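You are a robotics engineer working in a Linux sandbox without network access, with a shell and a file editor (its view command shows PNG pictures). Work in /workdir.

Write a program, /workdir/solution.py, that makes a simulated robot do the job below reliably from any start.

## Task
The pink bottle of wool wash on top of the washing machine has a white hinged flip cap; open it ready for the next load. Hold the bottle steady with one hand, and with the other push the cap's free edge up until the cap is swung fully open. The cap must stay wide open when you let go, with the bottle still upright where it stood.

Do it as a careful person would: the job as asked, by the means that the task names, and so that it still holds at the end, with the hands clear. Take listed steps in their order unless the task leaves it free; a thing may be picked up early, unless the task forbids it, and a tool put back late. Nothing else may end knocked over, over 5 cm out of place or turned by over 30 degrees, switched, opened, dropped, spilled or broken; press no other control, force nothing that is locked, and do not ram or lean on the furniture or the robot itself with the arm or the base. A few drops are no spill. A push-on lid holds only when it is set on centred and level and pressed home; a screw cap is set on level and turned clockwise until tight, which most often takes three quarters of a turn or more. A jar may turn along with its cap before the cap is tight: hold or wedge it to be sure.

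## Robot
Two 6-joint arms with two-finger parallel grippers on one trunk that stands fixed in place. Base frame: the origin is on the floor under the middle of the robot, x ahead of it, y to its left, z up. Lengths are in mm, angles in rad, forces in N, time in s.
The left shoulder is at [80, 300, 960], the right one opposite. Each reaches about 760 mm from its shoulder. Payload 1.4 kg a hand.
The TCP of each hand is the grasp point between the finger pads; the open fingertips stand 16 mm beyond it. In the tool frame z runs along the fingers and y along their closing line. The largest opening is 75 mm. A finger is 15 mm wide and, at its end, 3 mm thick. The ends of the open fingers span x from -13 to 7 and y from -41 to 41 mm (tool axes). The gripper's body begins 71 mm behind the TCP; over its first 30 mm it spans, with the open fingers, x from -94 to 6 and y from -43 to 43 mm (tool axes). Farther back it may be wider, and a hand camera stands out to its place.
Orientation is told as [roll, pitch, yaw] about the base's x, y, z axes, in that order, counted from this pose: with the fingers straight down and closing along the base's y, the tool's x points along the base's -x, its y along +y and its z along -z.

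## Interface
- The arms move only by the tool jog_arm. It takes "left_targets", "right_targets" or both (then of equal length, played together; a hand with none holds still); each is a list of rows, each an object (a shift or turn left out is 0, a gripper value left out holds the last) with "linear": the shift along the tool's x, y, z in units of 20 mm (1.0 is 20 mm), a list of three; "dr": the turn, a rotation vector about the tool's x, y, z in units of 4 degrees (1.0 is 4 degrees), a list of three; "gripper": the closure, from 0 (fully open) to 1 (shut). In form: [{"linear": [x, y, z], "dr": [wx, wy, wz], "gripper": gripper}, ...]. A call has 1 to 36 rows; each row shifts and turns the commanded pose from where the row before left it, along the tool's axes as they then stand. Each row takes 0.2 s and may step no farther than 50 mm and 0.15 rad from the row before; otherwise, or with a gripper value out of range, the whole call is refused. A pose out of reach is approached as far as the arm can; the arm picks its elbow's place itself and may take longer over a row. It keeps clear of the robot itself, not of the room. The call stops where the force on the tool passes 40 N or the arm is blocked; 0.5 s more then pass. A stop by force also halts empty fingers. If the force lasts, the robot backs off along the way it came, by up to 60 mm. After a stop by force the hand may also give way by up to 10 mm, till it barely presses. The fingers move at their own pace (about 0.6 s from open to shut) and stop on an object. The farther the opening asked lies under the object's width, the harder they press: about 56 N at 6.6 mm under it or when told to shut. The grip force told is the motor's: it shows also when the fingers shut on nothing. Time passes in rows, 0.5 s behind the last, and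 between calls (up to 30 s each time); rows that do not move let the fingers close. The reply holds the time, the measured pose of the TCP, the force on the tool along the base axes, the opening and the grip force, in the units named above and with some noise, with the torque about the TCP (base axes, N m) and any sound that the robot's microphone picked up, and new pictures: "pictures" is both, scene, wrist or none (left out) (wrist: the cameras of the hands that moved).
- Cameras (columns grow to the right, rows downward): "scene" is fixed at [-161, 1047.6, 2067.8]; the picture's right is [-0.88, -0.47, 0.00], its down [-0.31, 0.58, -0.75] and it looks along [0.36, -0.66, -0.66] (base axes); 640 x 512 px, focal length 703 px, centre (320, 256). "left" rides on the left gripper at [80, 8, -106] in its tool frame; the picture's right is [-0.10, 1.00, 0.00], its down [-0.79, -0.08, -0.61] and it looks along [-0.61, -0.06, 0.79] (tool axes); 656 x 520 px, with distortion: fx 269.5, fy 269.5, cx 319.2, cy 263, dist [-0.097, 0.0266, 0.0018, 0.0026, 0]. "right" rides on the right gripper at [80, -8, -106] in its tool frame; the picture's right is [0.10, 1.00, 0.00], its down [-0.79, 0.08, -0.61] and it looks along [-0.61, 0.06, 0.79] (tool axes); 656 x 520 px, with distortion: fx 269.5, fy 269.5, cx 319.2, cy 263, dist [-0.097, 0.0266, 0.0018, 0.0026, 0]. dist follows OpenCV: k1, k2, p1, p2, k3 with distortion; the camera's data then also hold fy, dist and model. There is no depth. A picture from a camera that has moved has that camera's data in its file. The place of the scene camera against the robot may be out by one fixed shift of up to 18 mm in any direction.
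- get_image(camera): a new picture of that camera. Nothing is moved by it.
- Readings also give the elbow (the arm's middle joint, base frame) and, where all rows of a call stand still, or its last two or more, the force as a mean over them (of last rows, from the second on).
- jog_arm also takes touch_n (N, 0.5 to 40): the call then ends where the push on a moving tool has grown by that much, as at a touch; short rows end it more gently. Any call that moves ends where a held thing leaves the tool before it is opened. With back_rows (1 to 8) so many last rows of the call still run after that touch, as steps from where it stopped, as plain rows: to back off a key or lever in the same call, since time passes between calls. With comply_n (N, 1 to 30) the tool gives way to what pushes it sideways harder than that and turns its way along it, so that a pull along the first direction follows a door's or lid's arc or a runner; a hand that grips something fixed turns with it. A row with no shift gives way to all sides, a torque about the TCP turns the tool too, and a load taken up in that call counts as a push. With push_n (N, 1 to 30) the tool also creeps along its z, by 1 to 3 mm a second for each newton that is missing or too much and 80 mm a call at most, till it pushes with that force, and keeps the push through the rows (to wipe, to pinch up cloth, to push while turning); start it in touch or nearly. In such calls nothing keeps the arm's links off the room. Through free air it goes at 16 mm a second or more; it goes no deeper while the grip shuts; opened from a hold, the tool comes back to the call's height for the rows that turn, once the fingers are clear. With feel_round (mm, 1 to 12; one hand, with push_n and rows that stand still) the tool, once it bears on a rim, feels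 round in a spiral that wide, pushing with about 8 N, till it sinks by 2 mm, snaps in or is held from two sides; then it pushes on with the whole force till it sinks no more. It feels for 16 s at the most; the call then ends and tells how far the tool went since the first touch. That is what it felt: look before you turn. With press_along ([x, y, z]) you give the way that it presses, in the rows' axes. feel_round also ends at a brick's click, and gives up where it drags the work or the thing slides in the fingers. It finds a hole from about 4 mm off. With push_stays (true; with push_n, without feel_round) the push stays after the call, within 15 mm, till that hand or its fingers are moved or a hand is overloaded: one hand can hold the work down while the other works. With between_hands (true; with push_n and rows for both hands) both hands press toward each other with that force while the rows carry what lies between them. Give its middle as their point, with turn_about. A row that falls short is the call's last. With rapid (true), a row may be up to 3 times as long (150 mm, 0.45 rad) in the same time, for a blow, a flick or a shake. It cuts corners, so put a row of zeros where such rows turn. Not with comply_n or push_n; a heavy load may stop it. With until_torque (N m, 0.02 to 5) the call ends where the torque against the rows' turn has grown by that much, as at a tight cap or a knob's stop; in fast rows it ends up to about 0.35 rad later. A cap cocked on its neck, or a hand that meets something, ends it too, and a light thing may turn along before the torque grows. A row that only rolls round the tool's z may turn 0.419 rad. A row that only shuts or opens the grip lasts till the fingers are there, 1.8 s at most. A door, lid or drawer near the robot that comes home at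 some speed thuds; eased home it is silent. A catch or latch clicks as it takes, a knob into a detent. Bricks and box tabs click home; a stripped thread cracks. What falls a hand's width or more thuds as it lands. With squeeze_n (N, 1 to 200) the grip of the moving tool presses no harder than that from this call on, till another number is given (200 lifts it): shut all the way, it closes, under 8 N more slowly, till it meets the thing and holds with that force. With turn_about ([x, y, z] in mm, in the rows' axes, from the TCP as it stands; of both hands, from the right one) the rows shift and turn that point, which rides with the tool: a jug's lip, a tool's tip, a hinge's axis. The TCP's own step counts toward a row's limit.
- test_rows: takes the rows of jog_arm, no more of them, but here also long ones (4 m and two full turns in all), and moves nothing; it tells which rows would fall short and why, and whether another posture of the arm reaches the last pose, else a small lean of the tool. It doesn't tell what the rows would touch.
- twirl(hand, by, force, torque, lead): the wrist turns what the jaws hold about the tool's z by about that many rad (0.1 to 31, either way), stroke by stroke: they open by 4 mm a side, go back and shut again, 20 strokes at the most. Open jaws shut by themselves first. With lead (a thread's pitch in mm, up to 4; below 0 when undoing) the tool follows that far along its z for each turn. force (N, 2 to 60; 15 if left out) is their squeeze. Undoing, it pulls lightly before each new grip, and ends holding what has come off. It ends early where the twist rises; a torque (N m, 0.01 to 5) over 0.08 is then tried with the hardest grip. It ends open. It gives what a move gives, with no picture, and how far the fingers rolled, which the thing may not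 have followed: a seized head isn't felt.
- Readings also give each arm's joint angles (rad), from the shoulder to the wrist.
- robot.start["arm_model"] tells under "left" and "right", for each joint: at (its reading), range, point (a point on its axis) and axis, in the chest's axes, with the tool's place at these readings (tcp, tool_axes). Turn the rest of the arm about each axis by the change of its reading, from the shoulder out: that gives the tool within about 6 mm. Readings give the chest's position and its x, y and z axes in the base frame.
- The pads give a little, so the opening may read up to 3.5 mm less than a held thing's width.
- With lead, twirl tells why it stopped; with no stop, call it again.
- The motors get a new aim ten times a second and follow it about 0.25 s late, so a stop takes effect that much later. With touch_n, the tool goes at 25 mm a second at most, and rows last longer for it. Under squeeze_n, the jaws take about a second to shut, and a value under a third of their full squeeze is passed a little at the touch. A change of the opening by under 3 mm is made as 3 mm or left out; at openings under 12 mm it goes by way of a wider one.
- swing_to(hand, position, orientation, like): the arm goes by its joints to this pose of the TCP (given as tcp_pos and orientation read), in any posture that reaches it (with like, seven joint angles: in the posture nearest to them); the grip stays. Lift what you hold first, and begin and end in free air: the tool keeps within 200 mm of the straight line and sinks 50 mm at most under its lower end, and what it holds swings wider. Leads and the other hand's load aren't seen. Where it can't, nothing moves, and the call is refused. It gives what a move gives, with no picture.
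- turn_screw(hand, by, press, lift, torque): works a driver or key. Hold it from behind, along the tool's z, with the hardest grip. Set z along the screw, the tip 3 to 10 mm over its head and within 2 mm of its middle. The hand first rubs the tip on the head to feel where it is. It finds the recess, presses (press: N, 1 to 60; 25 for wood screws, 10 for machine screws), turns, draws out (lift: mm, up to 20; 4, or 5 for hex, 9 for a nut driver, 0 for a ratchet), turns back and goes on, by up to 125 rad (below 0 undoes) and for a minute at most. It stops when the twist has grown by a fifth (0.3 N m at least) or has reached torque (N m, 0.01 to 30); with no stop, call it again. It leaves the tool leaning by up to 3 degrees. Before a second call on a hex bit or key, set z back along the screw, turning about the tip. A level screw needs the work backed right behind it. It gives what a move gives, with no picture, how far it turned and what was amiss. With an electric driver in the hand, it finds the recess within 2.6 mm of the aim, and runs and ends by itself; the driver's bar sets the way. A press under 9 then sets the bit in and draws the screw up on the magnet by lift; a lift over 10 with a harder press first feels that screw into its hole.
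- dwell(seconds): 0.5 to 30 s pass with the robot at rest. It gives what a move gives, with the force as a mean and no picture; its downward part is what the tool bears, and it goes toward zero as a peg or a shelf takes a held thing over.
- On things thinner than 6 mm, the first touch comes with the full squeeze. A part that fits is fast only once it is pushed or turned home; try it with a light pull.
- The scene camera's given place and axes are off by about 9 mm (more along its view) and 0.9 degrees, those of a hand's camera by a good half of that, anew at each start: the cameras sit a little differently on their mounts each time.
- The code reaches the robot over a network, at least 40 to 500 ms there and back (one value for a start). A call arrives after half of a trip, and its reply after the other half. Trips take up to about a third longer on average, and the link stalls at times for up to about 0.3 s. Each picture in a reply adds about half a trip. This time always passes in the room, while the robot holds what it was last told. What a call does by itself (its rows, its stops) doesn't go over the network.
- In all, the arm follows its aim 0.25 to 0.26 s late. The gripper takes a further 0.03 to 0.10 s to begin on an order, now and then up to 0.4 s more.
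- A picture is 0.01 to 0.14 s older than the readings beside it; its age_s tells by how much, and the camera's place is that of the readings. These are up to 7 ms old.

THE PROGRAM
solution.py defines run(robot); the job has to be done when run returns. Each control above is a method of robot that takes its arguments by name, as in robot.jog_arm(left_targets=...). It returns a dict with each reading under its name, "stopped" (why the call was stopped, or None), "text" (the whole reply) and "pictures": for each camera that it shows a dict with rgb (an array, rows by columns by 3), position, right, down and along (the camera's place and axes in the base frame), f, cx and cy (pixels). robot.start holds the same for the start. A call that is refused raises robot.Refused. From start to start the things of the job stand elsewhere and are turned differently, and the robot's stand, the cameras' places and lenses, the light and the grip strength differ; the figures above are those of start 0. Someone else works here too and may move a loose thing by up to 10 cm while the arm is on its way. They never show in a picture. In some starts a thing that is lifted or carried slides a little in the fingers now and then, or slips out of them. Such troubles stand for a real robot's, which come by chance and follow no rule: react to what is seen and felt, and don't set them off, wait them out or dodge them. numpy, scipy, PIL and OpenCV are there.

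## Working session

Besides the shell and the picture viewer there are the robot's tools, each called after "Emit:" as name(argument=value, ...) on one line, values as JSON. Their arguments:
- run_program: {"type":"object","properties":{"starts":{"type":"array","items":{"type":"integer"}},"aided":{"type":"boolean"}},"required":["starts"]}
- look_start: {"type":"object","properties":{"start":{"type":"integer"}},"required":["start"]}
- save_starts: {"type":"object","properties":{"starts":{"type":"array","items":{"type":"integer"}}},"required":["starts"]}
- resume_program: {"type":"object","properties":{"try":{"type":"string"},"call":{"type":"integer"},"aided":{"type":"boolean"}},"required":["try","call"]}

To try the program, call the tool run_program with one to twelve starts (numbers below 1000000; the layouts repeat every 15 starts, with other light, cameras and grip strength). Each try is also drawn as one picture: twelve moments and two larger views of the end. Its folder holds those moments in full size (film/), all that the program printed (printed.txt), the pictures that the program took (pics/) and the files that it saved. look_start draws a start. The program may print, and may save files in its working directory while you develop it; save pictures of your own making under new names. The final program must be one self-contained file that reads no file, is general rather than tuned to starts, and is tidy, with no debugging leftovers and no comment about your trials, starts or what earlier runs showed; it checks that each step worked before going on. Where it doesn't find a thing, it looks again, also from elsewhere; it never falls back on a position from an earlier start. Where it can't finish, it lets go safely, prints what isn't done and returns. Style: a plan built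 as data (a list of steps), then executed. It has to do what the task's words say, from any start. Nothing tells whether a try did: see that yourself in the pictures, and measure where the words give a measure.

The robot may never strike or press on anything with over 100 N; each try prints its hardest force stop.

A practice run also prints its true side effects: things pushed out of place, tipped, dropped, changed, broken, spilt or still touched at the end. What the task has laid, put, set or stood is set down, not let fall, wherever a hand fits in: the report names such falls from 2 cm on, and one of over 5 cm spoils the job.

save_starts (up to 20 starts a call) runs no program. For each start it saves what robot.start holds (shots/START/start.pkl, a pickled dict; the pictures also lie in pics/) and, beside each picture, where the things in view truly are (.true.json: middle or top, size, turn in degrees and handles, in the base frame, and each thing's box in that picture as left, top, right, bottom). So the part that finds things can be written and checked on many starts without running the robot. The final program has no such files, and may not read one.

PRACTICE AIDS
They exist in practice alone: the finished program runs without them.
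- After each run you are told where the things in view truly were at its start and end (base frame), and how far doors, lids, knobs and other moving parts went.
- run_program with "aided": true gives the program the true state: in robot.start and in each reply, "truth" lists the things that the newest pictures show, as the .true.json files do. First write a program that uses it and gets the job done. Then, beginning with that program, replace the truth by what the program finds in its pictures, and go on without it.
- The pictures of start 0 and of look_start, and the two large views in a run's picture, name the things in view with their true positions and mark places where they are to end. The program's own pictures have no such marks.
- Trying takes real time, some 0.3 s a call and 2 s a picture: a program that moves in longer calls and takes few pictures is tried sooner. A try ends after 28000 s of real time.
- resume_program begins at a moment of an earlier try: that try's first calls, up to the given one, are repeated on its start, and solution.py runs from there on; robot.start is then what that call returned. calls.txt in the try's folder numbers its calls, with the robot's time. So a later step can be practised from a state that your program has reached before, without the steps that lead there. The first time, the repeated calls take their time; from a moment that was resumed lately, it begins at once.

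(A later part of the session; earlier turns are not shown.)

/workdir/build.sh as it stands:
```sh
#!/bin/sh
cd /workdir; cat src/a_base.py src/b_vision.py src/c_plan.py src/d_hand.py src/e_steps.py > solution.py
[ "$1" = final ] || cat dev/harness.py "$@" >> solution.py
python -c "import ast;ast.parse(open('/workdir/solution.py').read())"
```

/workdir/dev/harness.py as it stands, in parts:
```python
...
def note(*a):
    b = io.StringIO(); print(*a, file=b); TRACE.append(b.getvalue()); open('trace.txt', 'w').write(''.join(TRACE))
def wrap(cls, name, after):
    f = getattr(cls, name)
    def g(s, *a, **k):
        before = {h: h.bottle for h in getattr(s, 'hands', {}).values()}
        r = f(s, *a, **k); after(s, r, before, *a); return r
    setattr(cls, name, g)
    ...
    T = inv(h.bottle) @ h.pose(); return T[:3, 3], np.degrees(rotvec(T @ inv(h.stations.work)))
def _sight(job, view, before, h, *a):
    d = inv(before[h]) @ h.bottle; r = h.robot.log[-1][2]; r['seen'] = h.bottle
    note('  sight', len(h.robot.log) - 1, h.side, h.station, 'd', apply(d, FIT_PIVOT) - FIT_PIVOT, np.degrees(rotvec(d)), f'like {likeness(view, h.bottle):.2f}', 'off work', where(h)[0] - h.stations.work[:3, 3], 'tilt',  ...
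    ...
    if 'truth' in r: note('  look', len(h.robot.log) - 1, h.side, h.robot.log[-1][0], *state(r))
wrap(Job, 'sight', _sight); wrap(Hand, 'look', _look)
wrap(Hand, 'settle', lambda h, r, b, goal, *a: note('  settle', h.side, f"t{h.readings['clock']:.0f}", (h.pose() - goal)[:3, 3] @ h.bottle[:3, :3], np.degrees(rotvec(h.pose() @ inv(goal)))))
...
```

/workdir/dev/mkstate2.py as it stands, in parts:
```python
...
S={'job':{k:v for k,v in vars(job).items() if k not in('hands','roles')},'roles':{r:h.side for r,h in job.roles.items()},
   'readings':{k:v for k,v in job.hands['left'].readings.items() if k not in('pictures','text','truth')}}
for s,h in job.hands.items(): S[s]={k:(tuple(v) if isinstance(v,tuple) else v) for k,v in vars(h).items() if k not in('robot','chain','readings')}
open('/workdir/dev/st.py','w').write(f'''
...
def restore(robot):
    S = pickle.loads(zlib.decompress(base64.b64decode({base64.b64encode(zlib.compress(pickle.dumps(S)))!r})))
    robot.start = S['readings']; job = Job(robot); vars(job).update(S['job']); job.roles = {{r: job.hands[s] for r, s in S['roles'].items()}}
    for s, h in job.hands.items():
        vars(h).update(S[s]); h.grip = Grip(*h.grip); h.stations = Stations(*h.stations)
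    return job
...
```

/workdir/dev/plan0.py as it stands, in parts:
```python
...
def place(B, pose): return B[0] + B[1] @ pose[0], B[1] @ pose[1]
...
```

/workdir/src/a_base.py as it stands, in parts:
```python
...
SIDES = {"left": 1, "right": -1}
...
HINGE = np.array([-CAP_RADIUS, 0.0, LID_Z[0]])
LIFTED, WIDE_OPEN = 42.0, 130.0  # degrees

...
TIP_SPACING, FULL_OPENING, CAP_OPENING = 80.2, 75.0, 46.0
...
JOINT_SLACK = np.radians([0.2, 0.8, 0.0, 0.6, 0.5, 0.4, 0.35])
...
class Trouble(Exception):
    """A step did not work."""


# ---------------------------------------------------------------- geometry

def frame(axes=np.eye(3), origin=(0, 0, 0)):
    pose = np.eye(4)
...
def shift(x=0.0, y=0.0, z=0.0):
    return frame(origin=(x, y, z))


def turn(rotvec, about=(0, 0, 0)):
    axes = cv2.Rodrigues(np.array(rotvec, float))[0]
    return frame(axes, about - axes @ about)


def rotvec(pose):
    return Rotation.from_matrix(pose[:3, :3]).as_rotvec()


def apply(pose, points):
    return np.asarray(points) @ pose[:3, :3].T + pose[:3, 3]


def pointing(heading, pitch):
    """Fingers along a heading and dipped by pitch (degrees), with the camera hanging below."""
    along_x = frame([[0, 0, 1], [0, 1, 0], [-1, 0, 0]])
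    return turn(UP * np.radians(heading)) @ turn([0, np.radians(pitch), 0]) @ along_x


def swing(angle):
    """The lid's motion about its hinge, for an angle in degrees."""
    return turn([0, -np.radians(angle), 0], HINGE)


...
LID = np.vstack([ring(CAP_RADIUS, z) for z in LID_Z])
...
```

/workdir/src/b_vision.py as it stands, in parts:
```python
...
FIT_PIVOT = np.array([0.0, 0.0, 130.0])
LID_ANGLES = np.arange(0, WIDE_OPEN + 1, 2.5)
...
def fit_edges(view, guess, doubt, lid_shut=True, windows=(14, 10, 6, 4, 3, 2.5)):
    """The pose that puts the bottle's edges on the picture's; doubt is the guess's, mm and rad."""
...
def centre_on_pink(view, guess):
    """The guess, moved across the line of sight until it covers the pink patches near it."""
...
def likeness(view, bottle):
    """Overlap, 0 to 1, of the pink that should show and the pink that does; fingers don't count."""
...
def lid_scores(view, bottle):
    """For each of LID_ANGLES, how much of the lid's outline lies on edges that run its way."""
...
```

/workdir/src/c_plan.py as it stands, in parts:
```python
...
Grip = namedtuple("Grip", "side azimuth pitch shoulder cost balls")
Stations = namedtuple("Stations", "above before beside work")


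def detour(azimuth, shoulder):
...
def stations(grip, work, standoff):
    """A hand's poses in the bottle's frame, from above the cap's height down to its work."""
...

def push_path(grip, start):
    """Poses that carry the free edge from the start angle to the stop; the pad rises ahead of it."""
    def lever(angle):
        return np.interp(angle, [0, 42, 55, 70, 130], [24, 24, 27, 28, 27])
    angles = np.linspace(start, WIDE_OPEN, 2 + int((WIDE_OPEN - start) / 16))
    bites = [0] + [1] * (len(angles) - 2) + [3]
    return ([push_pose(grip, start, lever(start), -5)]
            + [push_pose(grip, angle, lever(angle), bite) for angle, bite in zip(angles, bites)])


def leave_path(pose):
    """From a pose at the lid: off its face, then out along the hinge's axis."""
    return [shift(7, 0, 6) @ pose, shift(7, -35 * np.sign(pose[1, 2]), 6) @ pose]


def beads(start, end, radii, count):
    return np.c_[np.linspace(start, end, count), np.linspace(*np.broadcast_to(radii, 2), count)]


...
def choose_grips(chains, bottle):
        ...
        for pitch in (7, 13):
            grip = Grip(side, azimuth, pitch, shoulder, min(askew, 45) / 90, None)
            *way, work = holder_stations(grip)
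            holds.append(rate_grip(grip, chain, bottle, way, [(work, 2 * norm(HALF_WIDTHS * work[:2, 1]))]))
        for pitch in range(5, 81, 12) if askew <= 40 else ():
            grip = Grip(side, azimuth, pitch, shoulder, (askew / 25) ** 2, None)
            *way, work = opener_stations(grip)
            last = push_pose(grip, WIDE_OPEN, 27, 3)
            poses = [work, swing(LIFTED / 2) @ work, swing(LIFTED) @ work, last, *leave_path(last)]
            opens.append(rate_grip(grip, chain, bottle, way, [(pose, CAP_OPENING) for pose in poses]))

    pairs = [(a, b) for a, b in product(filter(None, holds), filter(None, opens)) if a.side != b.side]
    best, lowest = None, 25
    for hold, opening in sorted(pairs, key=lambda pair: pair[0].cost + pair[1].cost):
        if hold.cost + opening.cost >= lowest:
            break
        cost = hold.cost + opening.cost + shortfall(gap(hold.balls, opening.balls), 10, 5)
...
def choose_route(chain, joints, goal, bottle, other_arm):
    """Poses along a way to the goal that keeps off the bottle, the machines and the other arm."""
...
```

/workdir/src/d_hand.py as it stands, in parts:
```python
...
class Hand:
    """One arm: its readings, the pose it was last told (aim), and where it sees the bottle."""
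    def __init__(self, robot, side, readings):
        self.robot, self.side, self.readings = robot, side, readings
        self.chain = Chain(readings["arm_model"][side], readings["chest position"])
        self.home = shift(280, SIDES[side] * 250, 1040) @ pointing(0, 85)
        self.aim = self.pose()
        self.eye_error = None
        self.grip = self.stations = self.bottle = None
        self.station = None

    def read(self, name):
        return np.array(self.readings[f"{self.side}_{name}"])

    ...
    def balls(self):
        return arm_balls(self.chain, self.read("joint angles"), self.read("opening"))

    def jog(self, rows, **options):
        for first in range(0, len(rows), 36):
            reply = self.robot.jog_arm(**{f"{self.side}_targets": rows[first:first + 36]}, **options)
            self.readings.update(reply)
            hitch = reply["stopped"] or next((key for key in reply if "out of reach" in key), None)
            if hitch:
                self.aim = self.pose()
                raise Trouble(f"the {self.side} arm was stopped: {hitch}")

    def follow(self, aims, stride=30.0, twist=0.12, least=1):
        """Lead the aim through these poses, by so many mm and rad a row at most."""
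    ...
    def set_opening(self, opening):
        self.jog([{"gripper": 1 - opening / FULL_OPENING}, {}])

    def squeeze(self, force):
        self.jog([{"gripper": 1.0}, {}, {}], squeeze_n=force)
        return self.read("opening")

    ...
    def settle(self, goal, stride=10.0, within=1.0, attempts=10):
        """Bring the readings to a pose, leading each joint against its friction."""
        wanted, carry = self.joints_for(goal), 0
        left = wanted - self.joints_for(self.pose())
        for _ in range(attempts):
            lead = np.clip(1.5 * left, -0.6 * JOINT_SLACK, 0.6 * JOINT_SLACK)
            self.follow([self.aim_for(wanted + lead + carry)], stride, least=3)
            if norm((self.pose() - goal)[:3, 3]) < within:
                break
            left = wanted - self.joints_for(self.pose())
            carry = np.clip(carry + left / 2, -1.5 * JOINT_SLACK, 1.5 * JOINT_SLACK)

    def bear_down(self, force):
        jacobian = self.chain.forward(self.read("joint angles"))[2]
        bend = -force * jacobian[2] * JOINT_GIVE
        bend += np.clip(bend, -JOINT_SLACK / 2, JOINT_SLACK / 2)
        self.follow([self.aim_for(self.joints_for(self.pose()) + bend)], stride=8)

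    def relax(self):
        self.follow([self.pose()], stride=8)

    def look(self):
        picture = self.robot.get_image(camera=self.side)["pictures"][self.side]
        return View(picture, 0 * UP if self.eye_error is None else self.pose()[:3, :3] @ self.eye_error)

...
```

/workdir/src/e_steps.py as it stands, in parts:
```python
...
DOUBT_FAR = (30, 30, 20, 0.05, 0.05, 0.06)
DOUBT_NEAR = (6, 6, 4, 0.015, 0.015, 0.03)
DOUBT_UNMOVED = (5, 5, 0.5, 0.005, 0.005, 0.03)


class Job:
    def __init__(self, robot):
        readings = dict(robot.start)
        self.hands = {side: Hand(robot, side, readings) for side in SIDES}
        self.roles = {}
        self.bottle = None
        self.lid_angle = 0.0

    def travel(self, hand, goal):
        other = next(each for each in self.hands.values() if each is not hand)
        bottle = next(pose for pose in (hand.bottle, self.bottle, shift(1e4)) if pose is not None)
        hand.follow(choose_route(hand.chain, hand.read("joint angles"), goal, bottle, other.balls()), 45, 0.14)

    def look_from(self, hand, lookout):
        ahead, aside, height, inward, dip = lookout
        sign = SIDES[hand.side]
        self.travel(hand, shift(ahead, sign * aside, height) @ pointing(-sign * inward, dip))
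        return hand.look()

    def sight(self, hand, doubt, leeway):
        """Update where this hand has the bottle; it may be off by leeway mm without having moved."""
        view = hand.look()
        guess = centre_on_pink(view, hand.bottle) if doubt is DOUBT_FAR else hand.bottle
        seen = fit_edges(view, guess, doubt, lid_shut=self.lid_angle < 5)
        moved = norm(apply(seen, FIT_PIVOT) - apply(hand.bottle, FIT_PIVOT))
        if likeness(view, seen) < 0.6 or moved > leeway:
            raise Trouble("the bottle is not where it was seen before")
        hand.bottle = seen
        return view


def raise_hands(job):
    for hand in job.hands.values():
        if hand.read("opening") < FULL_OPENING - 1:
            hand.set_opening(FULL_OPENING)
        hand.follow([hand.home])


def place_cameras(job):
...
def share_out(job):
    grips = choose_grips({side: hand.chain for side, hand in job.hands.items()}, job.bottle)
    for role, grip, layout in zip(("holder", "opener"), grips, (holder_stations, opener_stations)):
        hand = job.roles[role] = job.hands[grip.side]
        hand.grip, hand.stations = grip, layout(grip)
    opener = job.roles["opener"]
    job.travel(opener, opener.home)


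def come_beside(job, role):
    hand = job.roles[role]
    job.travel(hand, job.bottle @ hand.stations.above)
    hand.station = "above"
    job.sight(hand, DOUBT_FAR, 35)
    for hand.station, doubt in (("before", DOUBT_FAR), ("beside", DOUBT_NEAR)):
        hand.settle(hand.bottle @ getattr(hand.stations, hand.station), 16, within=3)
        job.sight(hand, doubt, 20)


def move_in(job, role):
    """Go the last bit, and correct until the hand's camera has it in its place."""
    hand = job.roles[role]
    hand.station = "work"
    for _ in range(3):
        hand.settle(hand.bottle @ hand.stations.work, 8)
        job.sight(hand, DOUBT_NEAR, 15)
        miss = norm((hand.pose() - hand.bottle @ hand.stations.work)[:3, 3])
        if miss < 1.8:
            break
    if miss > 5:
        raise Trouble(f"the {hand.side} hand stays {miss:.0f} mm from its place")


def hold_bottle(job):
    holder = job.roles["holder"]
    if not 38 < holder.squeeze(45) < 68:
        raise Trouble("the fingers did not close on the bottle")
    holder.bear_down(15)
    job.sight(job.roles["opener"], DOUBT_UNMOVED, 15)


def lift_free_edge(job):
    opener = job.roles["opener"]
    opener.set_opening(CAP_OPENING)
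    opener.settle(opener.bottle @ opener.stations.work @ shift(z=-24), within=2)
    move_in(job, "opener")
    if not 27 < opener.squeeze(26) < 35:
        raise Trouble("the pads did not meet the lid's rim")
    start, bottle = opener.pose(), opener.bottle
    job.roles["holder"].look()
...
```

```bash
cd /workdir && python - <<'EOF'
p='src/c_plan.py'; s=open(p).read()
a=s.index('def leave_path('); b=s.index('def beads(')
s=s[:a]+'''def backed_off(grip, pose):
    """The pose drawn back along the fingers; a steep hand also dips less, to spare the wrist."""
    return pose @ shift(z=-26) @ turn([0, -0.4 * np.radians(max(grip.pitch - 40, 0)), 0])


'''+s[b:]
s=s.replace("last, *leave_path(last)]","last, backed_off(grip, OFF_LID @ last)]")
s=s.replace('''Stations = namedtuple("Stations", "above before beside work")
''','''Stations = namedtuple("Stations", "above before beside work")
OFF_LID = shift(7, 0, 6)
''')
s=s.replace('''def push_path(grip, start):''','''def push_path(grip, start, last_bite=3):''').replace("* (len(angles) - 2) + [3]","* (len(angles) - 2) + [last_bite]")
open(p,'w').write(s)

p='src/a_base.py'; s=open(p).read()
s=s.replace("LIFTED, WIDE_OPEN = 42.0, 130.0  # degrees","UNLATCHED, LIFTED, OPEN_ENOUGH, WIDE_OPEN = 25.0, 42.0, 122.0, 130.0  # the lid's angle, degrees")
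s=s.replace('''    """A step did not work."""
''','''    """A step did not work."""


class Slipped(Trouble):
    """What the fingers held has left them."""
''')
open(p,'w').write(s)

p='src/d_hand.py'; s=open(p).read()
s=s.replace('''        self.eye_error = None
        self.grip = self.stations = self.bottle = None
        self.station = None
''','''        self.partner = self.eye_error = None
        self.grip = self.stations = self.station = self.bottle = None
''')
s=s.replace('''            if hitch:
                self.aim = self.pose()
                raise Trouble(f"the {self.side} arm was stopped: {hitch}")
''','''            if reply["stopped"]:
                self.partner.aim = self.partner.pose()
            if hitch:
                self.aim = self.pose()
                raise (Slipped if "left the tool" in hitch else Trouble)(f"{self.side} arm: {hitch}")
''')
s=s.replace("-1.5 * JOINT_SLACK, 1.5 * JOINT_SLACK","-2 * JOINT_SLACK, 2 * JOINT_SLACK")
open(p,'w').write(s)

p='src/e_steps.py'; s=open(p).read()
s=s.replace('''DOUBT_NEAR = (6, 6, 4, 0.015, 0.015, 0.03)
DOUBT_UNMOVED = (5, 5, 0.5, 0.005, 0.005, 0.03)
''','''DOUBT_NEAR = (6, 6, 4, 0.015, 0.015, 0.001)

HOLD_SQUEEZE, LID_SQUEEZE = 60, 60  # N
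ATTEMPTS = 4
''')
a=s.index('class Job:'); b=s.index('def raise_hands(')
s=s[:a]+'''class Job:
    """What the steps share: the hands, their roles, and what is known of the bottle and its lid."""

    def __init__(self, robot):
        readings = dict(robot.start)
        left, right = self.hands = [Hand(robot, side, readings) for side in SIDES]
        left.partner, right.partner = right, left
        self.roles = {}
        self.bottle = None
        self.lid_angle = 0.0

    def travel(self, hand, goal):
        bottle = next(pose for pose in (hand.bottle, self.bottle, shift(1e4)) if pose is not None)
        route = choose_route(hand.chain, hand.read("joint angles"), goal, bottle, hand.partner.balls())
        hand.follow(route, 45, 0.14)

    def look_from(self, hand, lookout):
        ahead, aside, height, inward, dip = lookout
        sign = SIDES[hand.side]
        self.travel(hand, shift(ahead, sign * aside, height) @ pointing(-sign * inward, dip))
        return hand.look()

    def sight(self, hand, doubt=DOUBT_NEAR, leeway=20):
        """Update where this hand has the bottle; it may be off by leeway mm without having moved."""
        view = hand.look()
        guess = centre_on_pink(view, hand.bottle) if doubt is DOUBT_FAR else hand.bottle
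        seen = fit_edges(view, guess, doubt, lid_shut=self.lid_angle < 8)
        moved = norm(apply(seen, FIT_PIVOT) - apply(hand.bottle, FIT_PIVOT))
        if likeness(view, seen) < 0.6 or moved > leeway:
            raise Trouble("the bottle is not where it was seen before")
        hand.bottle = seen
        return view, seen

    def measure_lid(self, sightings):
        self.lid_angle = LID_ANGLES[sum(lid_scores(*sighting) for sighting in sightings).argmax()]


'''+s[b:]
s=s.replace("job.hands.values()","job.hands").replace("{side: hand.chain for side, hand in job.hands.items()}","{hand.side: hand.chain for hand in job.hands}")
a=s.index('def come_beside(')
s=s[:a]+'''def come_beside(job, role):
    hand = job.roles[role]
    job.travel(hand, job.bottle @ hand.stations.above)
    hand.station = "above"
    sightings = [job.sight(hand, DOUBT_FAR, 30)]
    for hand.station, doubt in (("before", DOUBT_FAR), ("beside", DOUBT_NEAR)):
        hand.settle(hand.bottle @ getattr(hand.stations, hand.station), 16, within=3)
        sightings.append(job.sight(hand, doubt))
    if role == "opener":
        job.measure_lid(sightings)


def move_in(job, role, sink=0.0):
    """Go the last bit, and correct until the hand's camera has it in its place."""
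    hand = job.roles[role]
    job.sight(hand)
    hand.station, place = "work", shift(z=-sink) @ hand.stations.work
    for _ in range(4):
        hand.settle(hand.bottle @ place, 8)
        job.sight(hand)
        miss = norm((hand.pose() - hand.bottle @ place)[:3, 3])
        if miss < 1.8:
            break
    if miss > 5:
        raise Trouble(f"the {hand.side} hand stays {miss:.0f} mm from its place")


def hold_bottle(job):
    if not 38 < job.roles["holder"].squeeze(HOLD_SQUEEZE) < 68:
        raise Trouble("the fingers did not close on the bottle")


def roll_lid_up(job):
    """With a pad on the free edge and one behind the hinge, turn the hand about the hinge."""
    opener = job.roles["opener"]
    if not 27 < opener.squeeze(LID_SQUEEZE) < 36:
        raise Slipped("the pads did not meet the lid's rim")
    start, upright = opener.pose(), opener.bottle
    for angle in (0, 4, 8, 12, 16, 20, 26, 34, LIFTED):
        opener.follow([upright @ swing(angle) @ inv(upright) @ start], twist=0.05)
        if angle >= 8:
            job.lid_angle = angle
            job.sight(opener)
        if abs(rotvec(inv(upright) @ opener.bottle)[1]) > np.radians(6):
            opener.follow([start], twist=0.03)
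            raise Slipped("the bottle tips along with its lid")


def lift_free_edge(job, effort):
    opener = job.roles["opener"]
    job.roles["holder"].bear_down(18 + 2 * effort)
    opener.set_opening(CAP_OPENING)
    opener.settle(opener.bottle @ backed_off(opener.grip, opener.stations.work), within=2)
    move_in(job, "opener", sink=(0.5, 2.5, -1.5)[effort])
    with suppress(Slipped):
        roll_lid_up(job)
    opener.relax()
    opener.set_opening(CAP_OPENING)
    sightings = [job.sight(opener, leeway=30)]
    opener.settle(opener.bottle @ push_path(opener.grip, LIFTED)[0], 5, within=2.5)
    job.measure_lid(sightings + [job.sight(opener)])


def push_wide_open(job, effort):
    opener = job.roles["opener"]
    path = push_path(opener.grip, min(job.lid_angle, 105), 3 + 2.5 * effort)
    if opener.station != "work":
        opener.set_opening(CAP_OPENING)
        opener.settle(opener.bottle @ backed_off(opener.grip, path[0]), within=2)
        opener.station = "work"
    for pose in path:
        opener.settle(opener.bottle @ pose, 5, within=2, attempts=3)
    sightings = []
    for pose in (OFF_LID @ pose, backed_off(opener.grip, OFF_LID @ pose)):
        opener.settle(opener.bottle @ pose, 8, within=3)
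        sightings.append(job.sight(opener))
    job.measure_lid(sightings)


def open_as_far_as(job, angle, stroke):
    """Make the stroke, with more effort each time, until the lid is seen at that angle."""
    for effort in range(3):
        if job.lid_angle < angle:
            stroke(job, effort)
    if job.lid_angle < angle:
        raise Trouble(f"the cap stays at {job.lid_angle:.0f} degrees")


def let_go(job, role, opening):
    hand = job.roles.get(role)
    if hand and hand.station == "work" and hand.read("opening") < opening - 4:
        hand.relax()
        hand.set_opening(opening)


def draw_back(job, role, station):
    """Take the hand back the way it came, as far as that station."""
    hand, names = job.roles.get(role), Stations._fields
    while hand and hand.station and names.index(hand.station) > names.index(station):
        previous = names[names.index(hand.station) - 1]
        hand.settle(hand.bottle @ getattr(hand.stations, previous), 14, within=4, attempts=4)
        hand.station = previous


def leave_cap(job):
    opener = job.roles.get("opener")
    if opener and opener.station == "work":
        pose = inv(opener.bottle) @ opener.pose()
        if norm(pose[:3, 3] - HINGE) < 45:
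            opener.settle(opener.bottle @ backed_off(opener.grip, pose), 8, within=4, attempts=3)
        opener.settle(opener.bottle @ opener.stations.before, 12, within=4, attempts=4)
        opener.station = "before"


def inspect(job):
    sightings = []
    for hand in job.hands:
        held = hand.bottle
        sightings.append(job.sight(hand, DOUBT_FAR, 35))
        if hand.bottle[:3, 2] @ held[:3, 2] < np.cos(np.radians(12)):
            raise Trouble("the bottle is not upright")
    job.measure_lid(sightings)
    if job.lid_angle < OPEN_ENOUGH:
        raise Trouble(f"the cap is open by only {job.lid_angle:.0f} degrees")


def go_home(job, role):
    hand = job.roles.get(role)
    if hand and hand.station in (None, "above"):
        job.travel(hand, hand.home)
        hand.station = None


# Each step: what it does, the function that does and checks it, and that function's arguments.
OPEN_CAP = [
    ("raise both hands", raise_hands),
    ("check the cameras against the fingertips", place_cameras),
    ("find the bottle", survey),
    ("choose which hand holds and which opens", share_out),
    ("bring the holding hand beside the bottle", come_beside, "holder"),
    ("bring the opening hand beside the cap", come_beside, "opener"),
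    ("put the holding hand round the bottle", move_in, "holder"),
    ("hold the bottle steady", hold_bottle),
    ("push the cap's free edge up", open_as_far_as, UNLATCHED, lift_free_edge),
    ("push the cap fully open", open_as_far_as, OPEN_ENOUGH, push_wide_open),
]
LET_GO = [
    ("let go of the cap", let_go, "opener", CAP_OPENING),
    ("take the opening hand off the cap", leave_cap),
    ("let go of the bottle", let_go, "holder", FULL_OPENING),
    ("draw the holding hand back", draw_back, "holder", "above"),
    ("draw the opening hand back", draw_back, "opener", "above"),
]
STAND_CLEAR = [
    ("take the opening hand away", go_home, "opener"),
    ("take the holding hand away", go_home, "holder"),
]
PLAN = OPEN_CAP + LET_GO + [("see that the cap stays open and the bottle upright", inspect)] + STAND_CLEAR


def run(robot):
    job = Job(robot)
    for _ in range(ATTEMPTS):
        try:
            for name, step, *arguments in PLAN:
                step(job, *arguments)
            print("The cap is wide open and the bottle stands upright.")
            return
        except (Trouble, robot.Refused) as trouble:
            print(f"Could not {name}: {trouble}.")
        for _, step, *arguments in LET_GO + STAND_CLEAR:
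            with suppress(Trouble, robot.Refused):
                step(job, *arguments)
    print(f"Not done: {name}. The cap was last seen open by {job.lid_angle:.0f} of {WIDE_OPEN:.0f} degrees.")
'''
open(p,'w').write(s)

p='dev/harness.py'; s=open(p).read()
s=s.replace("for h in getattr(s, 'hands', {}).values()}","for h in getattr(s, 'hands', [])}").replace("def _sight(job, view, before, h, *a):\n","def _sight(job, vs, before, h, *a):\n    view = vs[0]\n").replace("job.hands['left']","job.hands[0]")
s=s.replace("wrap(Job, 'sight', _sight);","wrap(Job, 'measure_lid', lambda j, r, b, *a: note('  LID', j.lid_angle)); wrap(Job, 'sight', _sight);")
open(p,'w').write(s)
p='dev/mkstate2.py'; s=open(p).read()
s=s.replace("job.hands['left']","job.hands[0]").replace("for s,h in job.hands.items(): S[s]=","for h in job.hands: S[h.side]=").replace("('robot','chain','readings')","('robot','chain','readings','partner')").replace("{{r: job.hands[s] for","{{r: job.hands[s == 'right'] for").replace("for s, h in job.hands.items():\n        vars(h).update(S[s])","for h in job.hands:\n        vars(h).update(S[h.side])")
open(p,'w').write(s)
EOF
./build.sh; python dev/t_plan2.py
```

```text
(605, -130) 154 5s H left 300 7 c1.1 O 100 5 c0.2 gap 2 dry 43 route 10 11
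(450, -133) 67 7s H left 0 7 c1.9 O 120 65 c1.4 gap 4 dry 72 route 14 12
(454, -35) 118 6s H left 340 7 c1.3 O 100 65 c0.2 gap 4 dry 52 route 13 13
(595, 47) -67 6s H right 340 7 c1.3 O 230 41 c2.6 gap -0 dry 24 route 10 13
(536, -68) 72 7s H left 10 7 c3.1 O 130 53 c2.6 gap 3 dry 26 route 14 13
(500, -103) 54 6s H left 20 7 c1.4 O 130 53 c2.6 gap 0 dry 47 route 14 13
(479, 18) 102 6s H left 10 7 c3.4 O 130 53 c2.6 gap 3 dry 30 route 13 13
(491, -84) 90 7s H left 350 7 c1.3 O 110 65 c0.6 gap 4 dry 44 route 12 13
(433, 116) -10 6s H right 290 13 c0.2 O 110 41 c0.7 gap 5 dry 29 route 11 15
(585, -73) 154 5s H left 310 7 c1.2 O 100 5 c0.2 gap 2 dry 33 route 14 11
(614, 119) -113 5s H right 20 7 c1.3 O 270 41 c1.9 gap -0 dry 4 route 10 13
(464, 81) -80 7s H right 0 7 c1.3 O 240 65 c1.4 gap 4 dry 30 route 11 14
(516, 133) -162 6s H right 90 7 c0.9 O 290 29 c1.6 gap 1 dry 11 route 11 13
(591, -23) 118 6s H left 0 7 c1.5 O 130 29 c2.6 gap 1 dry 27 route 13 11
(470, 22) 112 7s H left 10 7 c1.3 O 130 53 c2.6 gap 3 dry 48 route 13 13
```

Emit:
run_program(starts=[1,2,4,5,6], aided=true)

```text
start 1: the program crashed; ended at 15 s after 12 calls; force stops 0; side effects: none; picture: runs/029_start1/film.png
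truly, at the start (base frame, mm): wool wash bottle middle [450.0, -133.0, 927.0], turned 157.0 degrees; wool wash flip cap middle [450.0, -133.0, 1007.0], turned to -0.0 degrees (shut 0.0, open 130.0); detergent tablet middle [480.0, -270.0, 858.0], turned 80.0 degrees; washing machine start button middle [394.0, -295.0, 760.0], slid to -0.0 (shut 0.0, open 2.0); tumble dryer start button middle [374.0, 345.0, 760.0], slid to -0.0 (shut 0.0, open 2.0); washing machine power button middle [394.0, -190.0, 760.0], slid to -0.0 (shut 0.0, open 2.0); detergent tablet middle [560.0, -260.0, 858.0], turned 105.0 degrees; tumble dryer power button middle [374.0, 450.0, 760.0], slid to -0.0 (shut 0.0, open 2.0); washing machine soap drawer middle [477.0, 146.0, 770.0], slid to 0.0 (shut 0.0, open 200.0); laundry token middle [670.0, -270.0, 852.0], turned 120.0 degrees; washing machine program dial middle [386.0, -35.0, 776.0], turned to 0.0 degrees (shut 0.0, open 315.0); tumble dryer program dial middle [366.0, 605.0, 776.0], turned to 0.0 degrees (shut 0.0, open 315.0); token tin lid middle [798.0, -250.0, 888.0], turned to -0.0 degrees (shut 0.0, open 100.0); token tin middle [800.0, -250.0, 867.0], turned -95.0 degrees
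truly, at the end (base frame, mm): wool wash bottle middle [450.0, -133.0, 927.0], turned 157.0 degrees; wool wash flip cap middle [450.0, -133.0, 1007.0], turned to -0.0 degrees (shut 0.0, open 130.0); detergent tablet middle [480.0, -270.0, 858.0], turned 80.0 degrees; washing machine program dial middle [386.0, -35.0, 776.0], turned to 0.0 degrees (shut 0.0, open 315.0); detergent tablet middle [560.0, -260.0, 858.0], turned 105.0 degrees; washing machine power button middle [394.0, -190.0, 760.0], slid to -0.0 (shut 0.0, open 2.0); washing machine soap drawer middle [477.0, 146.0, 770.0], slid to 0.0 (shut 0.0, open 200.0); washing machine start button middle [394.0, -295.0, 760.0], slid to -0.0 (shut 0.0, open 2.0); laundry token middle [670.0, -270.0, 852.0], turned 120.0 degrees; tumble dryer start button middle [374.0, 345.0, 760.0], slid to -0.0 (shut 0.0, open 2.0)
truly, parts that move: wool wash flip cap turns from 0 (shut) to 130 (open) degrees: -0 at the start, -0 to -0 on the way, -0 at the end; washing machine start button slides from 0 (shut) to 2 (open) mm: -0 at the start, -0 to -0 on the way, -0 at the end; tumble dryer start button slides from 0 (shut) to 2 (open) mm: -0 at the start, -0 to -0 on the way, -0 at the end; washing machine power button slides from 0 (shut) to 2 (open) mm: -0 at the start, -0 to -0 on the way, -0 at the end; tumble dryer power button slides from 0 (shut) to 2 (open) mm: -0 at the start, -0 to -0 on the way, -0 at the end; washing machine soap drawer slides from 0 (shut) to 200 (open) mm: 0 at the start, 0 to 0 on the way, 0 at the end; washing machine program dial turns from 0 (shut) to 315 (open) degrees: 0 at the start, 0 to 0 on the way, 0 at the end; tumble dryer program dial turns from 0 (shut) to 315 (open) degrees: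 0 at the start, 0 to 0 on the way, 0 at the end
Traceback (most recent call last):
  File "solution.py", line 973, in run
    try: _run(rec)
         ~~~~^^^^^
  File "solution.py", line 942, in run
    step(job, *arguments)
    ~~~~^^^^^^^^^^^^^^^^^
  File "solution.py", line 1003, in g
    try: return f(job, *a)
                ~^^^^^^^^^
  File "solution.py", line 771, in share_out
    hand = job.roles[role] = job.hands[grip.side]
                             ~~~~~~~~~^^^^^^^^^^^
TypeError: list indices must be integers or slices, not str

start 2: the program crashed; ended at 12 s after 12 calls; force stops 0; side effects: none; picture: runs/029_start2/film.png
truly, at the start (base frame, mm): wool wash bottle middle [454.0, -35.0, 927.0], turned -152.0 degrees; wool wash flip cap middle [454.0, -35.0, 1007.0], turned to -0.0 degrees (shut 0.0, open 130.0); detergent tablet middle [480.0, -320.0, 858.0], turned 80.0 degrees; washing machine start button middle [394.0, -345.0, 760.0], slid to -0.0 (shut 0.0, open 2.0); washing machine power button middle [394.0, -240.0, 760.0], slid to -0.0 (shut 0.0, open 2.0); tumble dryer start button middle [374.0, 295.0, 760.0], slid to -0.0 (shut 0.0, open 2.0); detergent tablet middle [560.0, -310.0, 858.0], turned 105.0 degrees; tumble dryer power button middle [374.0, 400.0, 760.0], slid to -0.0 (shut 0.0, open 2.0); washing machine program dial middle [386.0, -85.0, 776.0], turned to 0.0 degrees (shut 0.0, open 315.0); laundry token middle [670.0, -320.0, 852.0], turned 120.0 degrees; tumble dryer program dial middle [366.0, 555.0, 776.0], turned to 0.0 degrees (shut 0.0, open 315.0); washing machine soap drawer middle [477.0, 96.0, 770.0], slid to 0.0 (shut 0.0, open 200.0); token tin lid middle [798.0, -300.0, 888.0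], turned to -0.0 degrees (shut 0.0, open 100.0); token tin middle [800.0, -300.0, 867.0], turned -95.0 degrees; laundry basket middle [630.0, 550.0, 985.0], turned -90.0 degrees
truly, at the end (base frame, mm): wool wash bottle middle [454.0, -35.0, 927.0], turned -152.0 degrees; wool wash flip cap middle [454.0, -35.0, 1007.0], turned to -0.0 degrees (shut 0.0, open 130.0); washing machine program dial middle [386.0, -85.0, 776.0], turned to 0.0 degrees (shut 0.0, open 315.0); detergent tablet middle [480.0, -320.0, 858.0], turned 80.0 degrees; washing machine soap drawer middle [477.0, 96.0, 770.0], slid to 0.0 (shut 0.0, open 200.0); detergent tablet middle [560.0, -310.0, 858.0], turned 105.0 degrees; washing machine power button middle [394.0, -240.0, 760.0], slid to -0.0 (shut 0.0, open 2.0); tumble dryer start button middle [374.0, 295.0, 760.0], slid to -0.0 (shut 0.0, open 2.0); washing machine start button middle [394.0, -345.0, 760.0], slid to -0.0 (shut 0.0, open 2.0); laundry token middle [670.0, -320.0, 852.0], turned 120.0 degrees; tumble dryer power button middle [374.0, 400.0, 760.0], slid to -0.0 (shut 0.0, open 2.0)
truly, parts that move: wool wash flip cap turns from 0 (shut) to 130 (open) degrees: -0 at the start, -0 to -0 on the way, -0 at the end; washing machine start button slides from 0 (shut) to 2 (open) mm: -0 at the start, -0 to -0 on the way, -0 at the end; washing machine power button slides from 0 (shut) to 2 (open) mm: -0 at the start, -0 to -0 on the way, -0 at the end; tumble dryer start button slides from 0 (shut) to 2 (open) mm: -0 at the start, -0 to -0 on the way, -0 at the end; tumble dryer power button slides from 0 (shut) to 2 (open) mm: -0 at the start, -0 to -0 on the way, -0 at the end; washing machine program dial turns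 from 0 (shut) to 315 (open) degrees: 0 at the start, 0 to 0 on the way, 0 at the end; tumble dryer program dial turns from 0 (shut) to 315 (open) degrees: 0 at the start, 0 to 0 on the way, 0 at the end; washing machine soap drawer slides from 0 (shut) to 200 (open) mm: 0 at the start, 0 to 0 on the way, 0 at the end
Traceback (most recent call last):
  File "solution.py", line 973, in run
    try: _run(rec)
         ~~~~^^^^^
  File "solution.py", line 942, in run
    step(job, *arguments)
    ~~~~^^^^^^^^^^^^^^^^^
  File "solution.py", line 1003, in g
    try: return f(job, *a)
                ~^^^^^^^^^
  File "solution.py", line 771, in share_out
    hand = job.roles[role] = job.hands[grip.side]
                             ~~~~~~~~~^^^^^^^^^^^
TypeError: list indices must be integers or slices, not str

start 4: the program crashed; ended at 17 s after 12 calls; force stops 0; side effects: none; picture: runs/029_start4/film.png
truly, at the start (base frame, mm): wool wash bottle middle [536.0, -68.0, 927.0], turned 162.0 degrees; wool wash flip cap middle [536.0, -68.0, 1007.0], turned to -0.0 degrees (shut 0.0, open 130.0); detergent tablet middle [480.0, -270.0, 858.0], turned 80.0 degrees; washing machine start button middle [394.0, -295.0, 760.0], slid to -0.0 (shut 0.0, open 2.0); tumble dryer start button middle [374.0, 345.0, 760.0], slid to -0.0 (shut 0.0, open 2.0); washing machine power button middle [394.0, -190.0, 760.0], slid to -0.0 (shut 0.0, open 2.0); detergent tablet middle [560.0, -260.0, 858.0], turned 105.0 degrees; tumble dryer power button middle [374.0, 450.0, 760.0], slid to -0.0 (shut 0.0, open 2.0); washing machine soap drawer middle [477.0, 146.0, 770.0], slid to 0.0 (shut 0.0, open 200.0); laundry token middle [670.0, -270.0, 852.0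], turned 120.0 degrees; washing machine program dial middle [386.0, -35.0, 776.0], turned to 0.0 degrees (shut 0.0, open 315.0); tumble dryer program dial middle [366.0, 605.0, 776.0], turned to 0.0 degrees (shut 0.0, open 315.0); token tin lid middle [798.0, -250.0, 888.0], turned to -0.0 degrees (shut 0.0, open 100.0); token tin middle [800.0, -250.0, 867.0], turned -95.0 degrees; laundry basket middle [630.0, 600.0, 985.0], turned -90.0 degrees
truly, at the end (base frame, mm): wool wash bottle middle [536.0, -68.0, 927.0], turned 162.0 degrees; wool wash flip cap middle [536.0, -68.0, 1007.0], turned to -0.0 degrees (shut 0.0, open 130.0); detergent tablet middle [480.0, -270.0, 858.0], turned 80.0 degrees; detergent tablet middle [560.0, -260.0, 858.0], turned 105.0 degrees; washing machine program dial middle [386.0, -35.0, 776.0], turned to 0.0 degrees (shut 0.0, open 315.0); washing machine power button middle [394.0, -190.0, 760.0], slid to -0.0 (shut 0.0, open 2.0); washing machine soap drawer middle [477.0, 146.0, 770.0], slid to 0.0 (shut 0.0, open 200.0); washing machine start button middle [394.0, -295.0, 760.0], slid to -0.0 (shut 0.0, open 2.0); laundry token middle [670.0, -270.0, 852.0], turned 120.0 degrees; tumble dryer start button middle [374.0, 345.0, 760.0], slid to -0.0 (shut 0.0, open 2.0)
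truly, parts that move: wool wash flip cap turns from 0 (shut) to 130 (open) degrees: -0 at the start, -0 to -0 on the way, -0 at the end; washing machine start button slides from 0 (shut) to 2 (open) mm: -0 at the start, -0 to -0 on the way, -0 at the end; tumble dryer start button slides from 0 (shut) to 2 (open) mm: -0 at the start, -0 to -0 on the way, -0 at the end; washing machine power button slides from 0 (shut) to 2 (open) mm: -0 at the start, -0 to -0 on the way, -0 at the end; tumble dryer power button slides from 0 (shut) to 2 (open) mm: -0 at the start, -0 to -0 on the way, -0 at the end; washing machine soap drawer slides from 0 (shut) to 200 (open) mm: 0 at the start, 0 to 0 on the way, 0 at the end; washing machine program dial turns from 0 (shut) to 315 (open) degrees: 0 at the start, 0 to 0 on the way, 0 at the end; tumble dryer program dial turns from 0 (shut) to 315 (open) degrees: 0 at the start, 0 to 0 on the way, 0 at the end
Traceback (most recent call last):
  File "solution.py", line 973, in run
    try: _run(rec)
         ~~~~^^^^^
  File "solution.py", line 942, in run
    step(job, *arguments)
    ~~~~^^^^^^^^^^^^^^^^^
  File "solution.py", line 1003, in g
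    try: return f(job, *a)
                ~^^^^^^^^^
  File "solution.py", line 771, in share_out
    hand = job.roles[role] = job.hands[grip.side]
                             ~~~~~~~~~^^^^^^^^^^^
TypeError: list indices must be integers or slices, not str

start 5: the program crashed; ended at 15 s after 12 calls; force stops 0; side effects: none; picture: runs/029_start5/film.png
truly, at the start (base frame, mm): wool wash bottle middle [500.0, -103.0, 927.0], turned 144.0 degrees; wool wash flip cap middle [500.0, -103.0, 1007.0], turned to -0.0 degrees (shut 0.0, open 130.0); washing machine start button middle [444.0, -295.0, 760.0], slid to -0.0 (shut 0.0, open 2.0); tumble dryer start button middle [424.0, 345.0, 760.0], slid to -0.0 (shut 0.0, open 2.0); detergent tablet middle [530.0, -270.0, 858.0], turned 80.0 degrees; washing machine power button middle [444.0, -190.0, 760.0], slid to -0.0 (shut 0.0, open 2.0); tumble dryer power button middle [424.0, 450.0, 760.0], slid to -0.0 (shut 0.0, open 2.0); detergent tablet middle [610.0, -260.0, 858.0], turned 105.0 degrees; washing machine soap drawer middle [527.0, 146.0, 770.0], slid to 0.0 (shut 0.0, open 200.0); washing machine program dial middle [436.0, -35.0, 776.0], turned to 0.0 degrees (shut 0.0, open 315.0); tumble dryer program dial middle [416.0, 605.0, 776.0], turned to 0.0 degrees (shut 0.0, open 315.0); laundry token middle [720.0, -270.0, 852.0], turned 120.0 degrees; laundry basket middle [680.0, 600.0, 985.0], turned -90.0 degrees
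truly, at the end (base frame, mm): wool wash bottle middle [500.0, -103.0, 927.0], turned 144.0 degrees; wool wash flip cap middle [500.0, -103.0, 1007.0], turned to -0.0 degrees (shut 0.0, open 130.0); detergent tablet middle [530.0, -270.0, 858.0], turned 80.0 degrees; washing machine program dial middle [436.0, -35.0, 776.0], turned to 0.0 degrees (shut 0.0, open 315.0); washing machine soap drawer middle [527.0, 146.0, 770.0], slid to 0.0 (shut 0.0, open 200.0); washing machine power button middle [444.0, -190.0, 760.0], slid to -0.0 (shut 0.0, open 2.0); detergent tablet middle [610.0, -260.0, 858.0], turned 105.0 degrees; washing machine start button middle [444.0, -295.0, 760.0], slid to -0.0 (shut 0.0, open 2.0); tumble dryer start button middle [424.0, 345.0, 760.0], slid to -0.0 (shut 0.0, open 2.0); laundry token middle [720.0, -270.0, 852.0], turned 120.0 degrees
truly, parts that move: wool wash flip cap turns from 0 (shut) to 130 (open) degrees: -0 at the start, -0 to -0 on the way, -0 at the end; washing machine start button slides from 0 (shut) to 2 (open) mm: -0 at the start, -0 to -0 on the way, -0 at the end; tumble dryer start button slides from 0 (shut) to 2 (open) mm: -0 at the start, -0 to -0 on the way, -0 at the end; washing machine power button slides from 0 (shut) to 2 (open) mm: -0 at the start, -0 to -0 on the way, -0 at the end; tumble dryer power button slides from 0 (shut) to 2 (open) mm: -0 at the start, -0 to -0 on the way, -0 at the end; washing machine soap drawer slides from 0 (shut) to 200 (open) mm: 0 at the start, 0 to 0 on the way, 0 at the end; washing machine program dial turns from 0 (shut) to 315 (open) degrees: 0 at the start, 0 to 0 on the way, 0 at the end; tumble dryer program dial turns from 0 (shut) to 315 (open) degrees: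 0 at the start, 0 to 0 on the way, 0 at the end
Traceback (most recent call last):
  File "solution.py", line 973, in run
    try: _run(rec)
         ~~~~^^^^^
  File "solution.py", line 942, in run
    step(job, *arguments)
    ~~~~^^^^^^^^^^^^^^^^^
  File "solution.py", line 1003, in g
    try: return f(job, *a)
                ~^^^^^^^^^
  File "solution.py", line 771, in share_out
    hand = job.roles[role] = job.hands[grip.side]
                             ~~~~~~~~~^^^^^^^^^^^
TypeError: list indices must be integers or slices, not str

start 6: the program crashed; ended at 15 s after 12 calls; force stops 0; side effects: none; picture: runs/029_start6/film.png
truly, at the start (base frame, mm): wool wash bottle middle [479.0, 18.0, 927.0], turned -168.0 degrees; wool wash flip cap middle [479.0, 18.0, 1007.0], turned to -0.0 degrees (shut 0.0, open 130.0); detergent tablet middle [480.0, -270.0, 858.0], turned 80.0 degrees; washing machine start button middle [394.0, -295.0, 760.0], slid to -0.0 (shut 0.0, open 2.0); tumble dryer start button middle [374.0, 345.0, 760.0], slid to -0.0 (shut 0.0, open 2.0); washing machine power button middle [394.0, -190.0, 760.0], slid to -0.0 (shut 0.0, open 2.0); detergent tablet middle [560.0, -260.0, 858.0], turned 105.0 degrees; tumble dryer power button middle [374.0, 450.0, 760.0], slid to -0.0 (shut 0.0, open 2.0); washing machine soap drawer middle [477.0, 146.0, 770.0], slid to 0.0 (shut 0.0, open 200.0); laundry token middle [670.0, -270.0, 852.0], turned 120.0 degrees; washing machine program dial middle [386.0, -35.0, 776.0], turned to 0.0 degrees (shut 0.0, open 315.0); tumble dryer program dial middle [366.0, 605.0, 776.0], turned to 0.0 degrees (shut 0.0, open 315.0); token tin lid middle [798.0, -250.0, 888.0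], turned to -0.0 degrees (shut 0.0, open 100.0); token tin middle [800.0, -250.0, 867.0], turned -95.0 degrees
truly, at the end (base frame, mm): wool wash bottle middle [479.0, 18.0, 927.0], turned -168.0 degrees; wool wash flip cap middle [479.0, 18.0, 1007.0], turned to -0.0 degrees (shut 0.0, open 130.0); detergent tablet middle [480.0, -270.0, 858.0], turned 80.0 degrees; detergent tablet middle [560.0, -260.0, 858.0], turned 105.0 degrees; washing machine program dial middle [386.0, -35.0, 776.0], turned to 0.0 degrees (shut 0.0, open 315.0); washing machine power button middle [394.0, -190.0, 760.0], slid to -0.0 (shut 0.0, open 2.0); washing machine soap drawer middle [477.0, 146.0, 770.0], slid to 0.0 (shut 0.0, open 200.0); washing machine start button middle [394.0, -295.0, 760.0], slid to -0.0 (shut 0.0, open 2.0); laundry token middle [670.0, -270.0, 852.0], turned 120.0 degrees; tumble dryer start button middle [374.0, 345.0, 760.0], slid to -0.0 (shut 0.0, open 2.0)
truly, parts that move: wool wash flip cap turns from 0 (shut) to 130 (open) degrees: -0 at the start, -0 to -0 on the way, -0 at the end; washing machine start button slides from 0 (shut) to 2 (open) mm: -0 at the start, -0 to -0 on the way, -0 at the end; tumble dryer start button slides from 0 (shut) to 2 (open) mm: -0 at the start, -0 to -0 on the way, -0 at the end; washing machine power button slides from 0 (shut) to 2 (open) mm: -0 at the start, -0 to -0 on the way, -0 at the end; tumble dryer power button slides from 0 (shut) to 2 (open) mm: -0 at the start, -0 to -0 on the way, -0 at the end; washing machine soap drawer slides from 0 (shut) to 200 (open) mm: 0 at the start, 0 to 0 on the way, 0 at the end; washing machine program dial turns from 0 (shut) to 315 (open) degrees: 0 at the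 start, 0 to 0 on the way, 0 at the end; tumble dryer program dial turns from 0 (shut) to 315 (open) degrees: 0 at the start, 0 to 0 on the way, 0 at the end
Traceback (most recent call last):
  File "solution.py", line 973, in run
    try: _run(rec)
         ~~~~^^^^^
  File "solution.py", line 942, in run
    step(job, *arguments)
    ~~~~^^^^^^^^^^^^^^^^^
  File "solution.py", line 1003, in g
    try: return f(job, *a)
                ~^^^^^^^^^
  File "solution.py", line 771, in share_out
    hand = job.roles[role] = job.hands[grip.side]
                             ~~~~~~~~~^^^^^^^^^^^
TypeError: list indices must be integers or slices, not str
```

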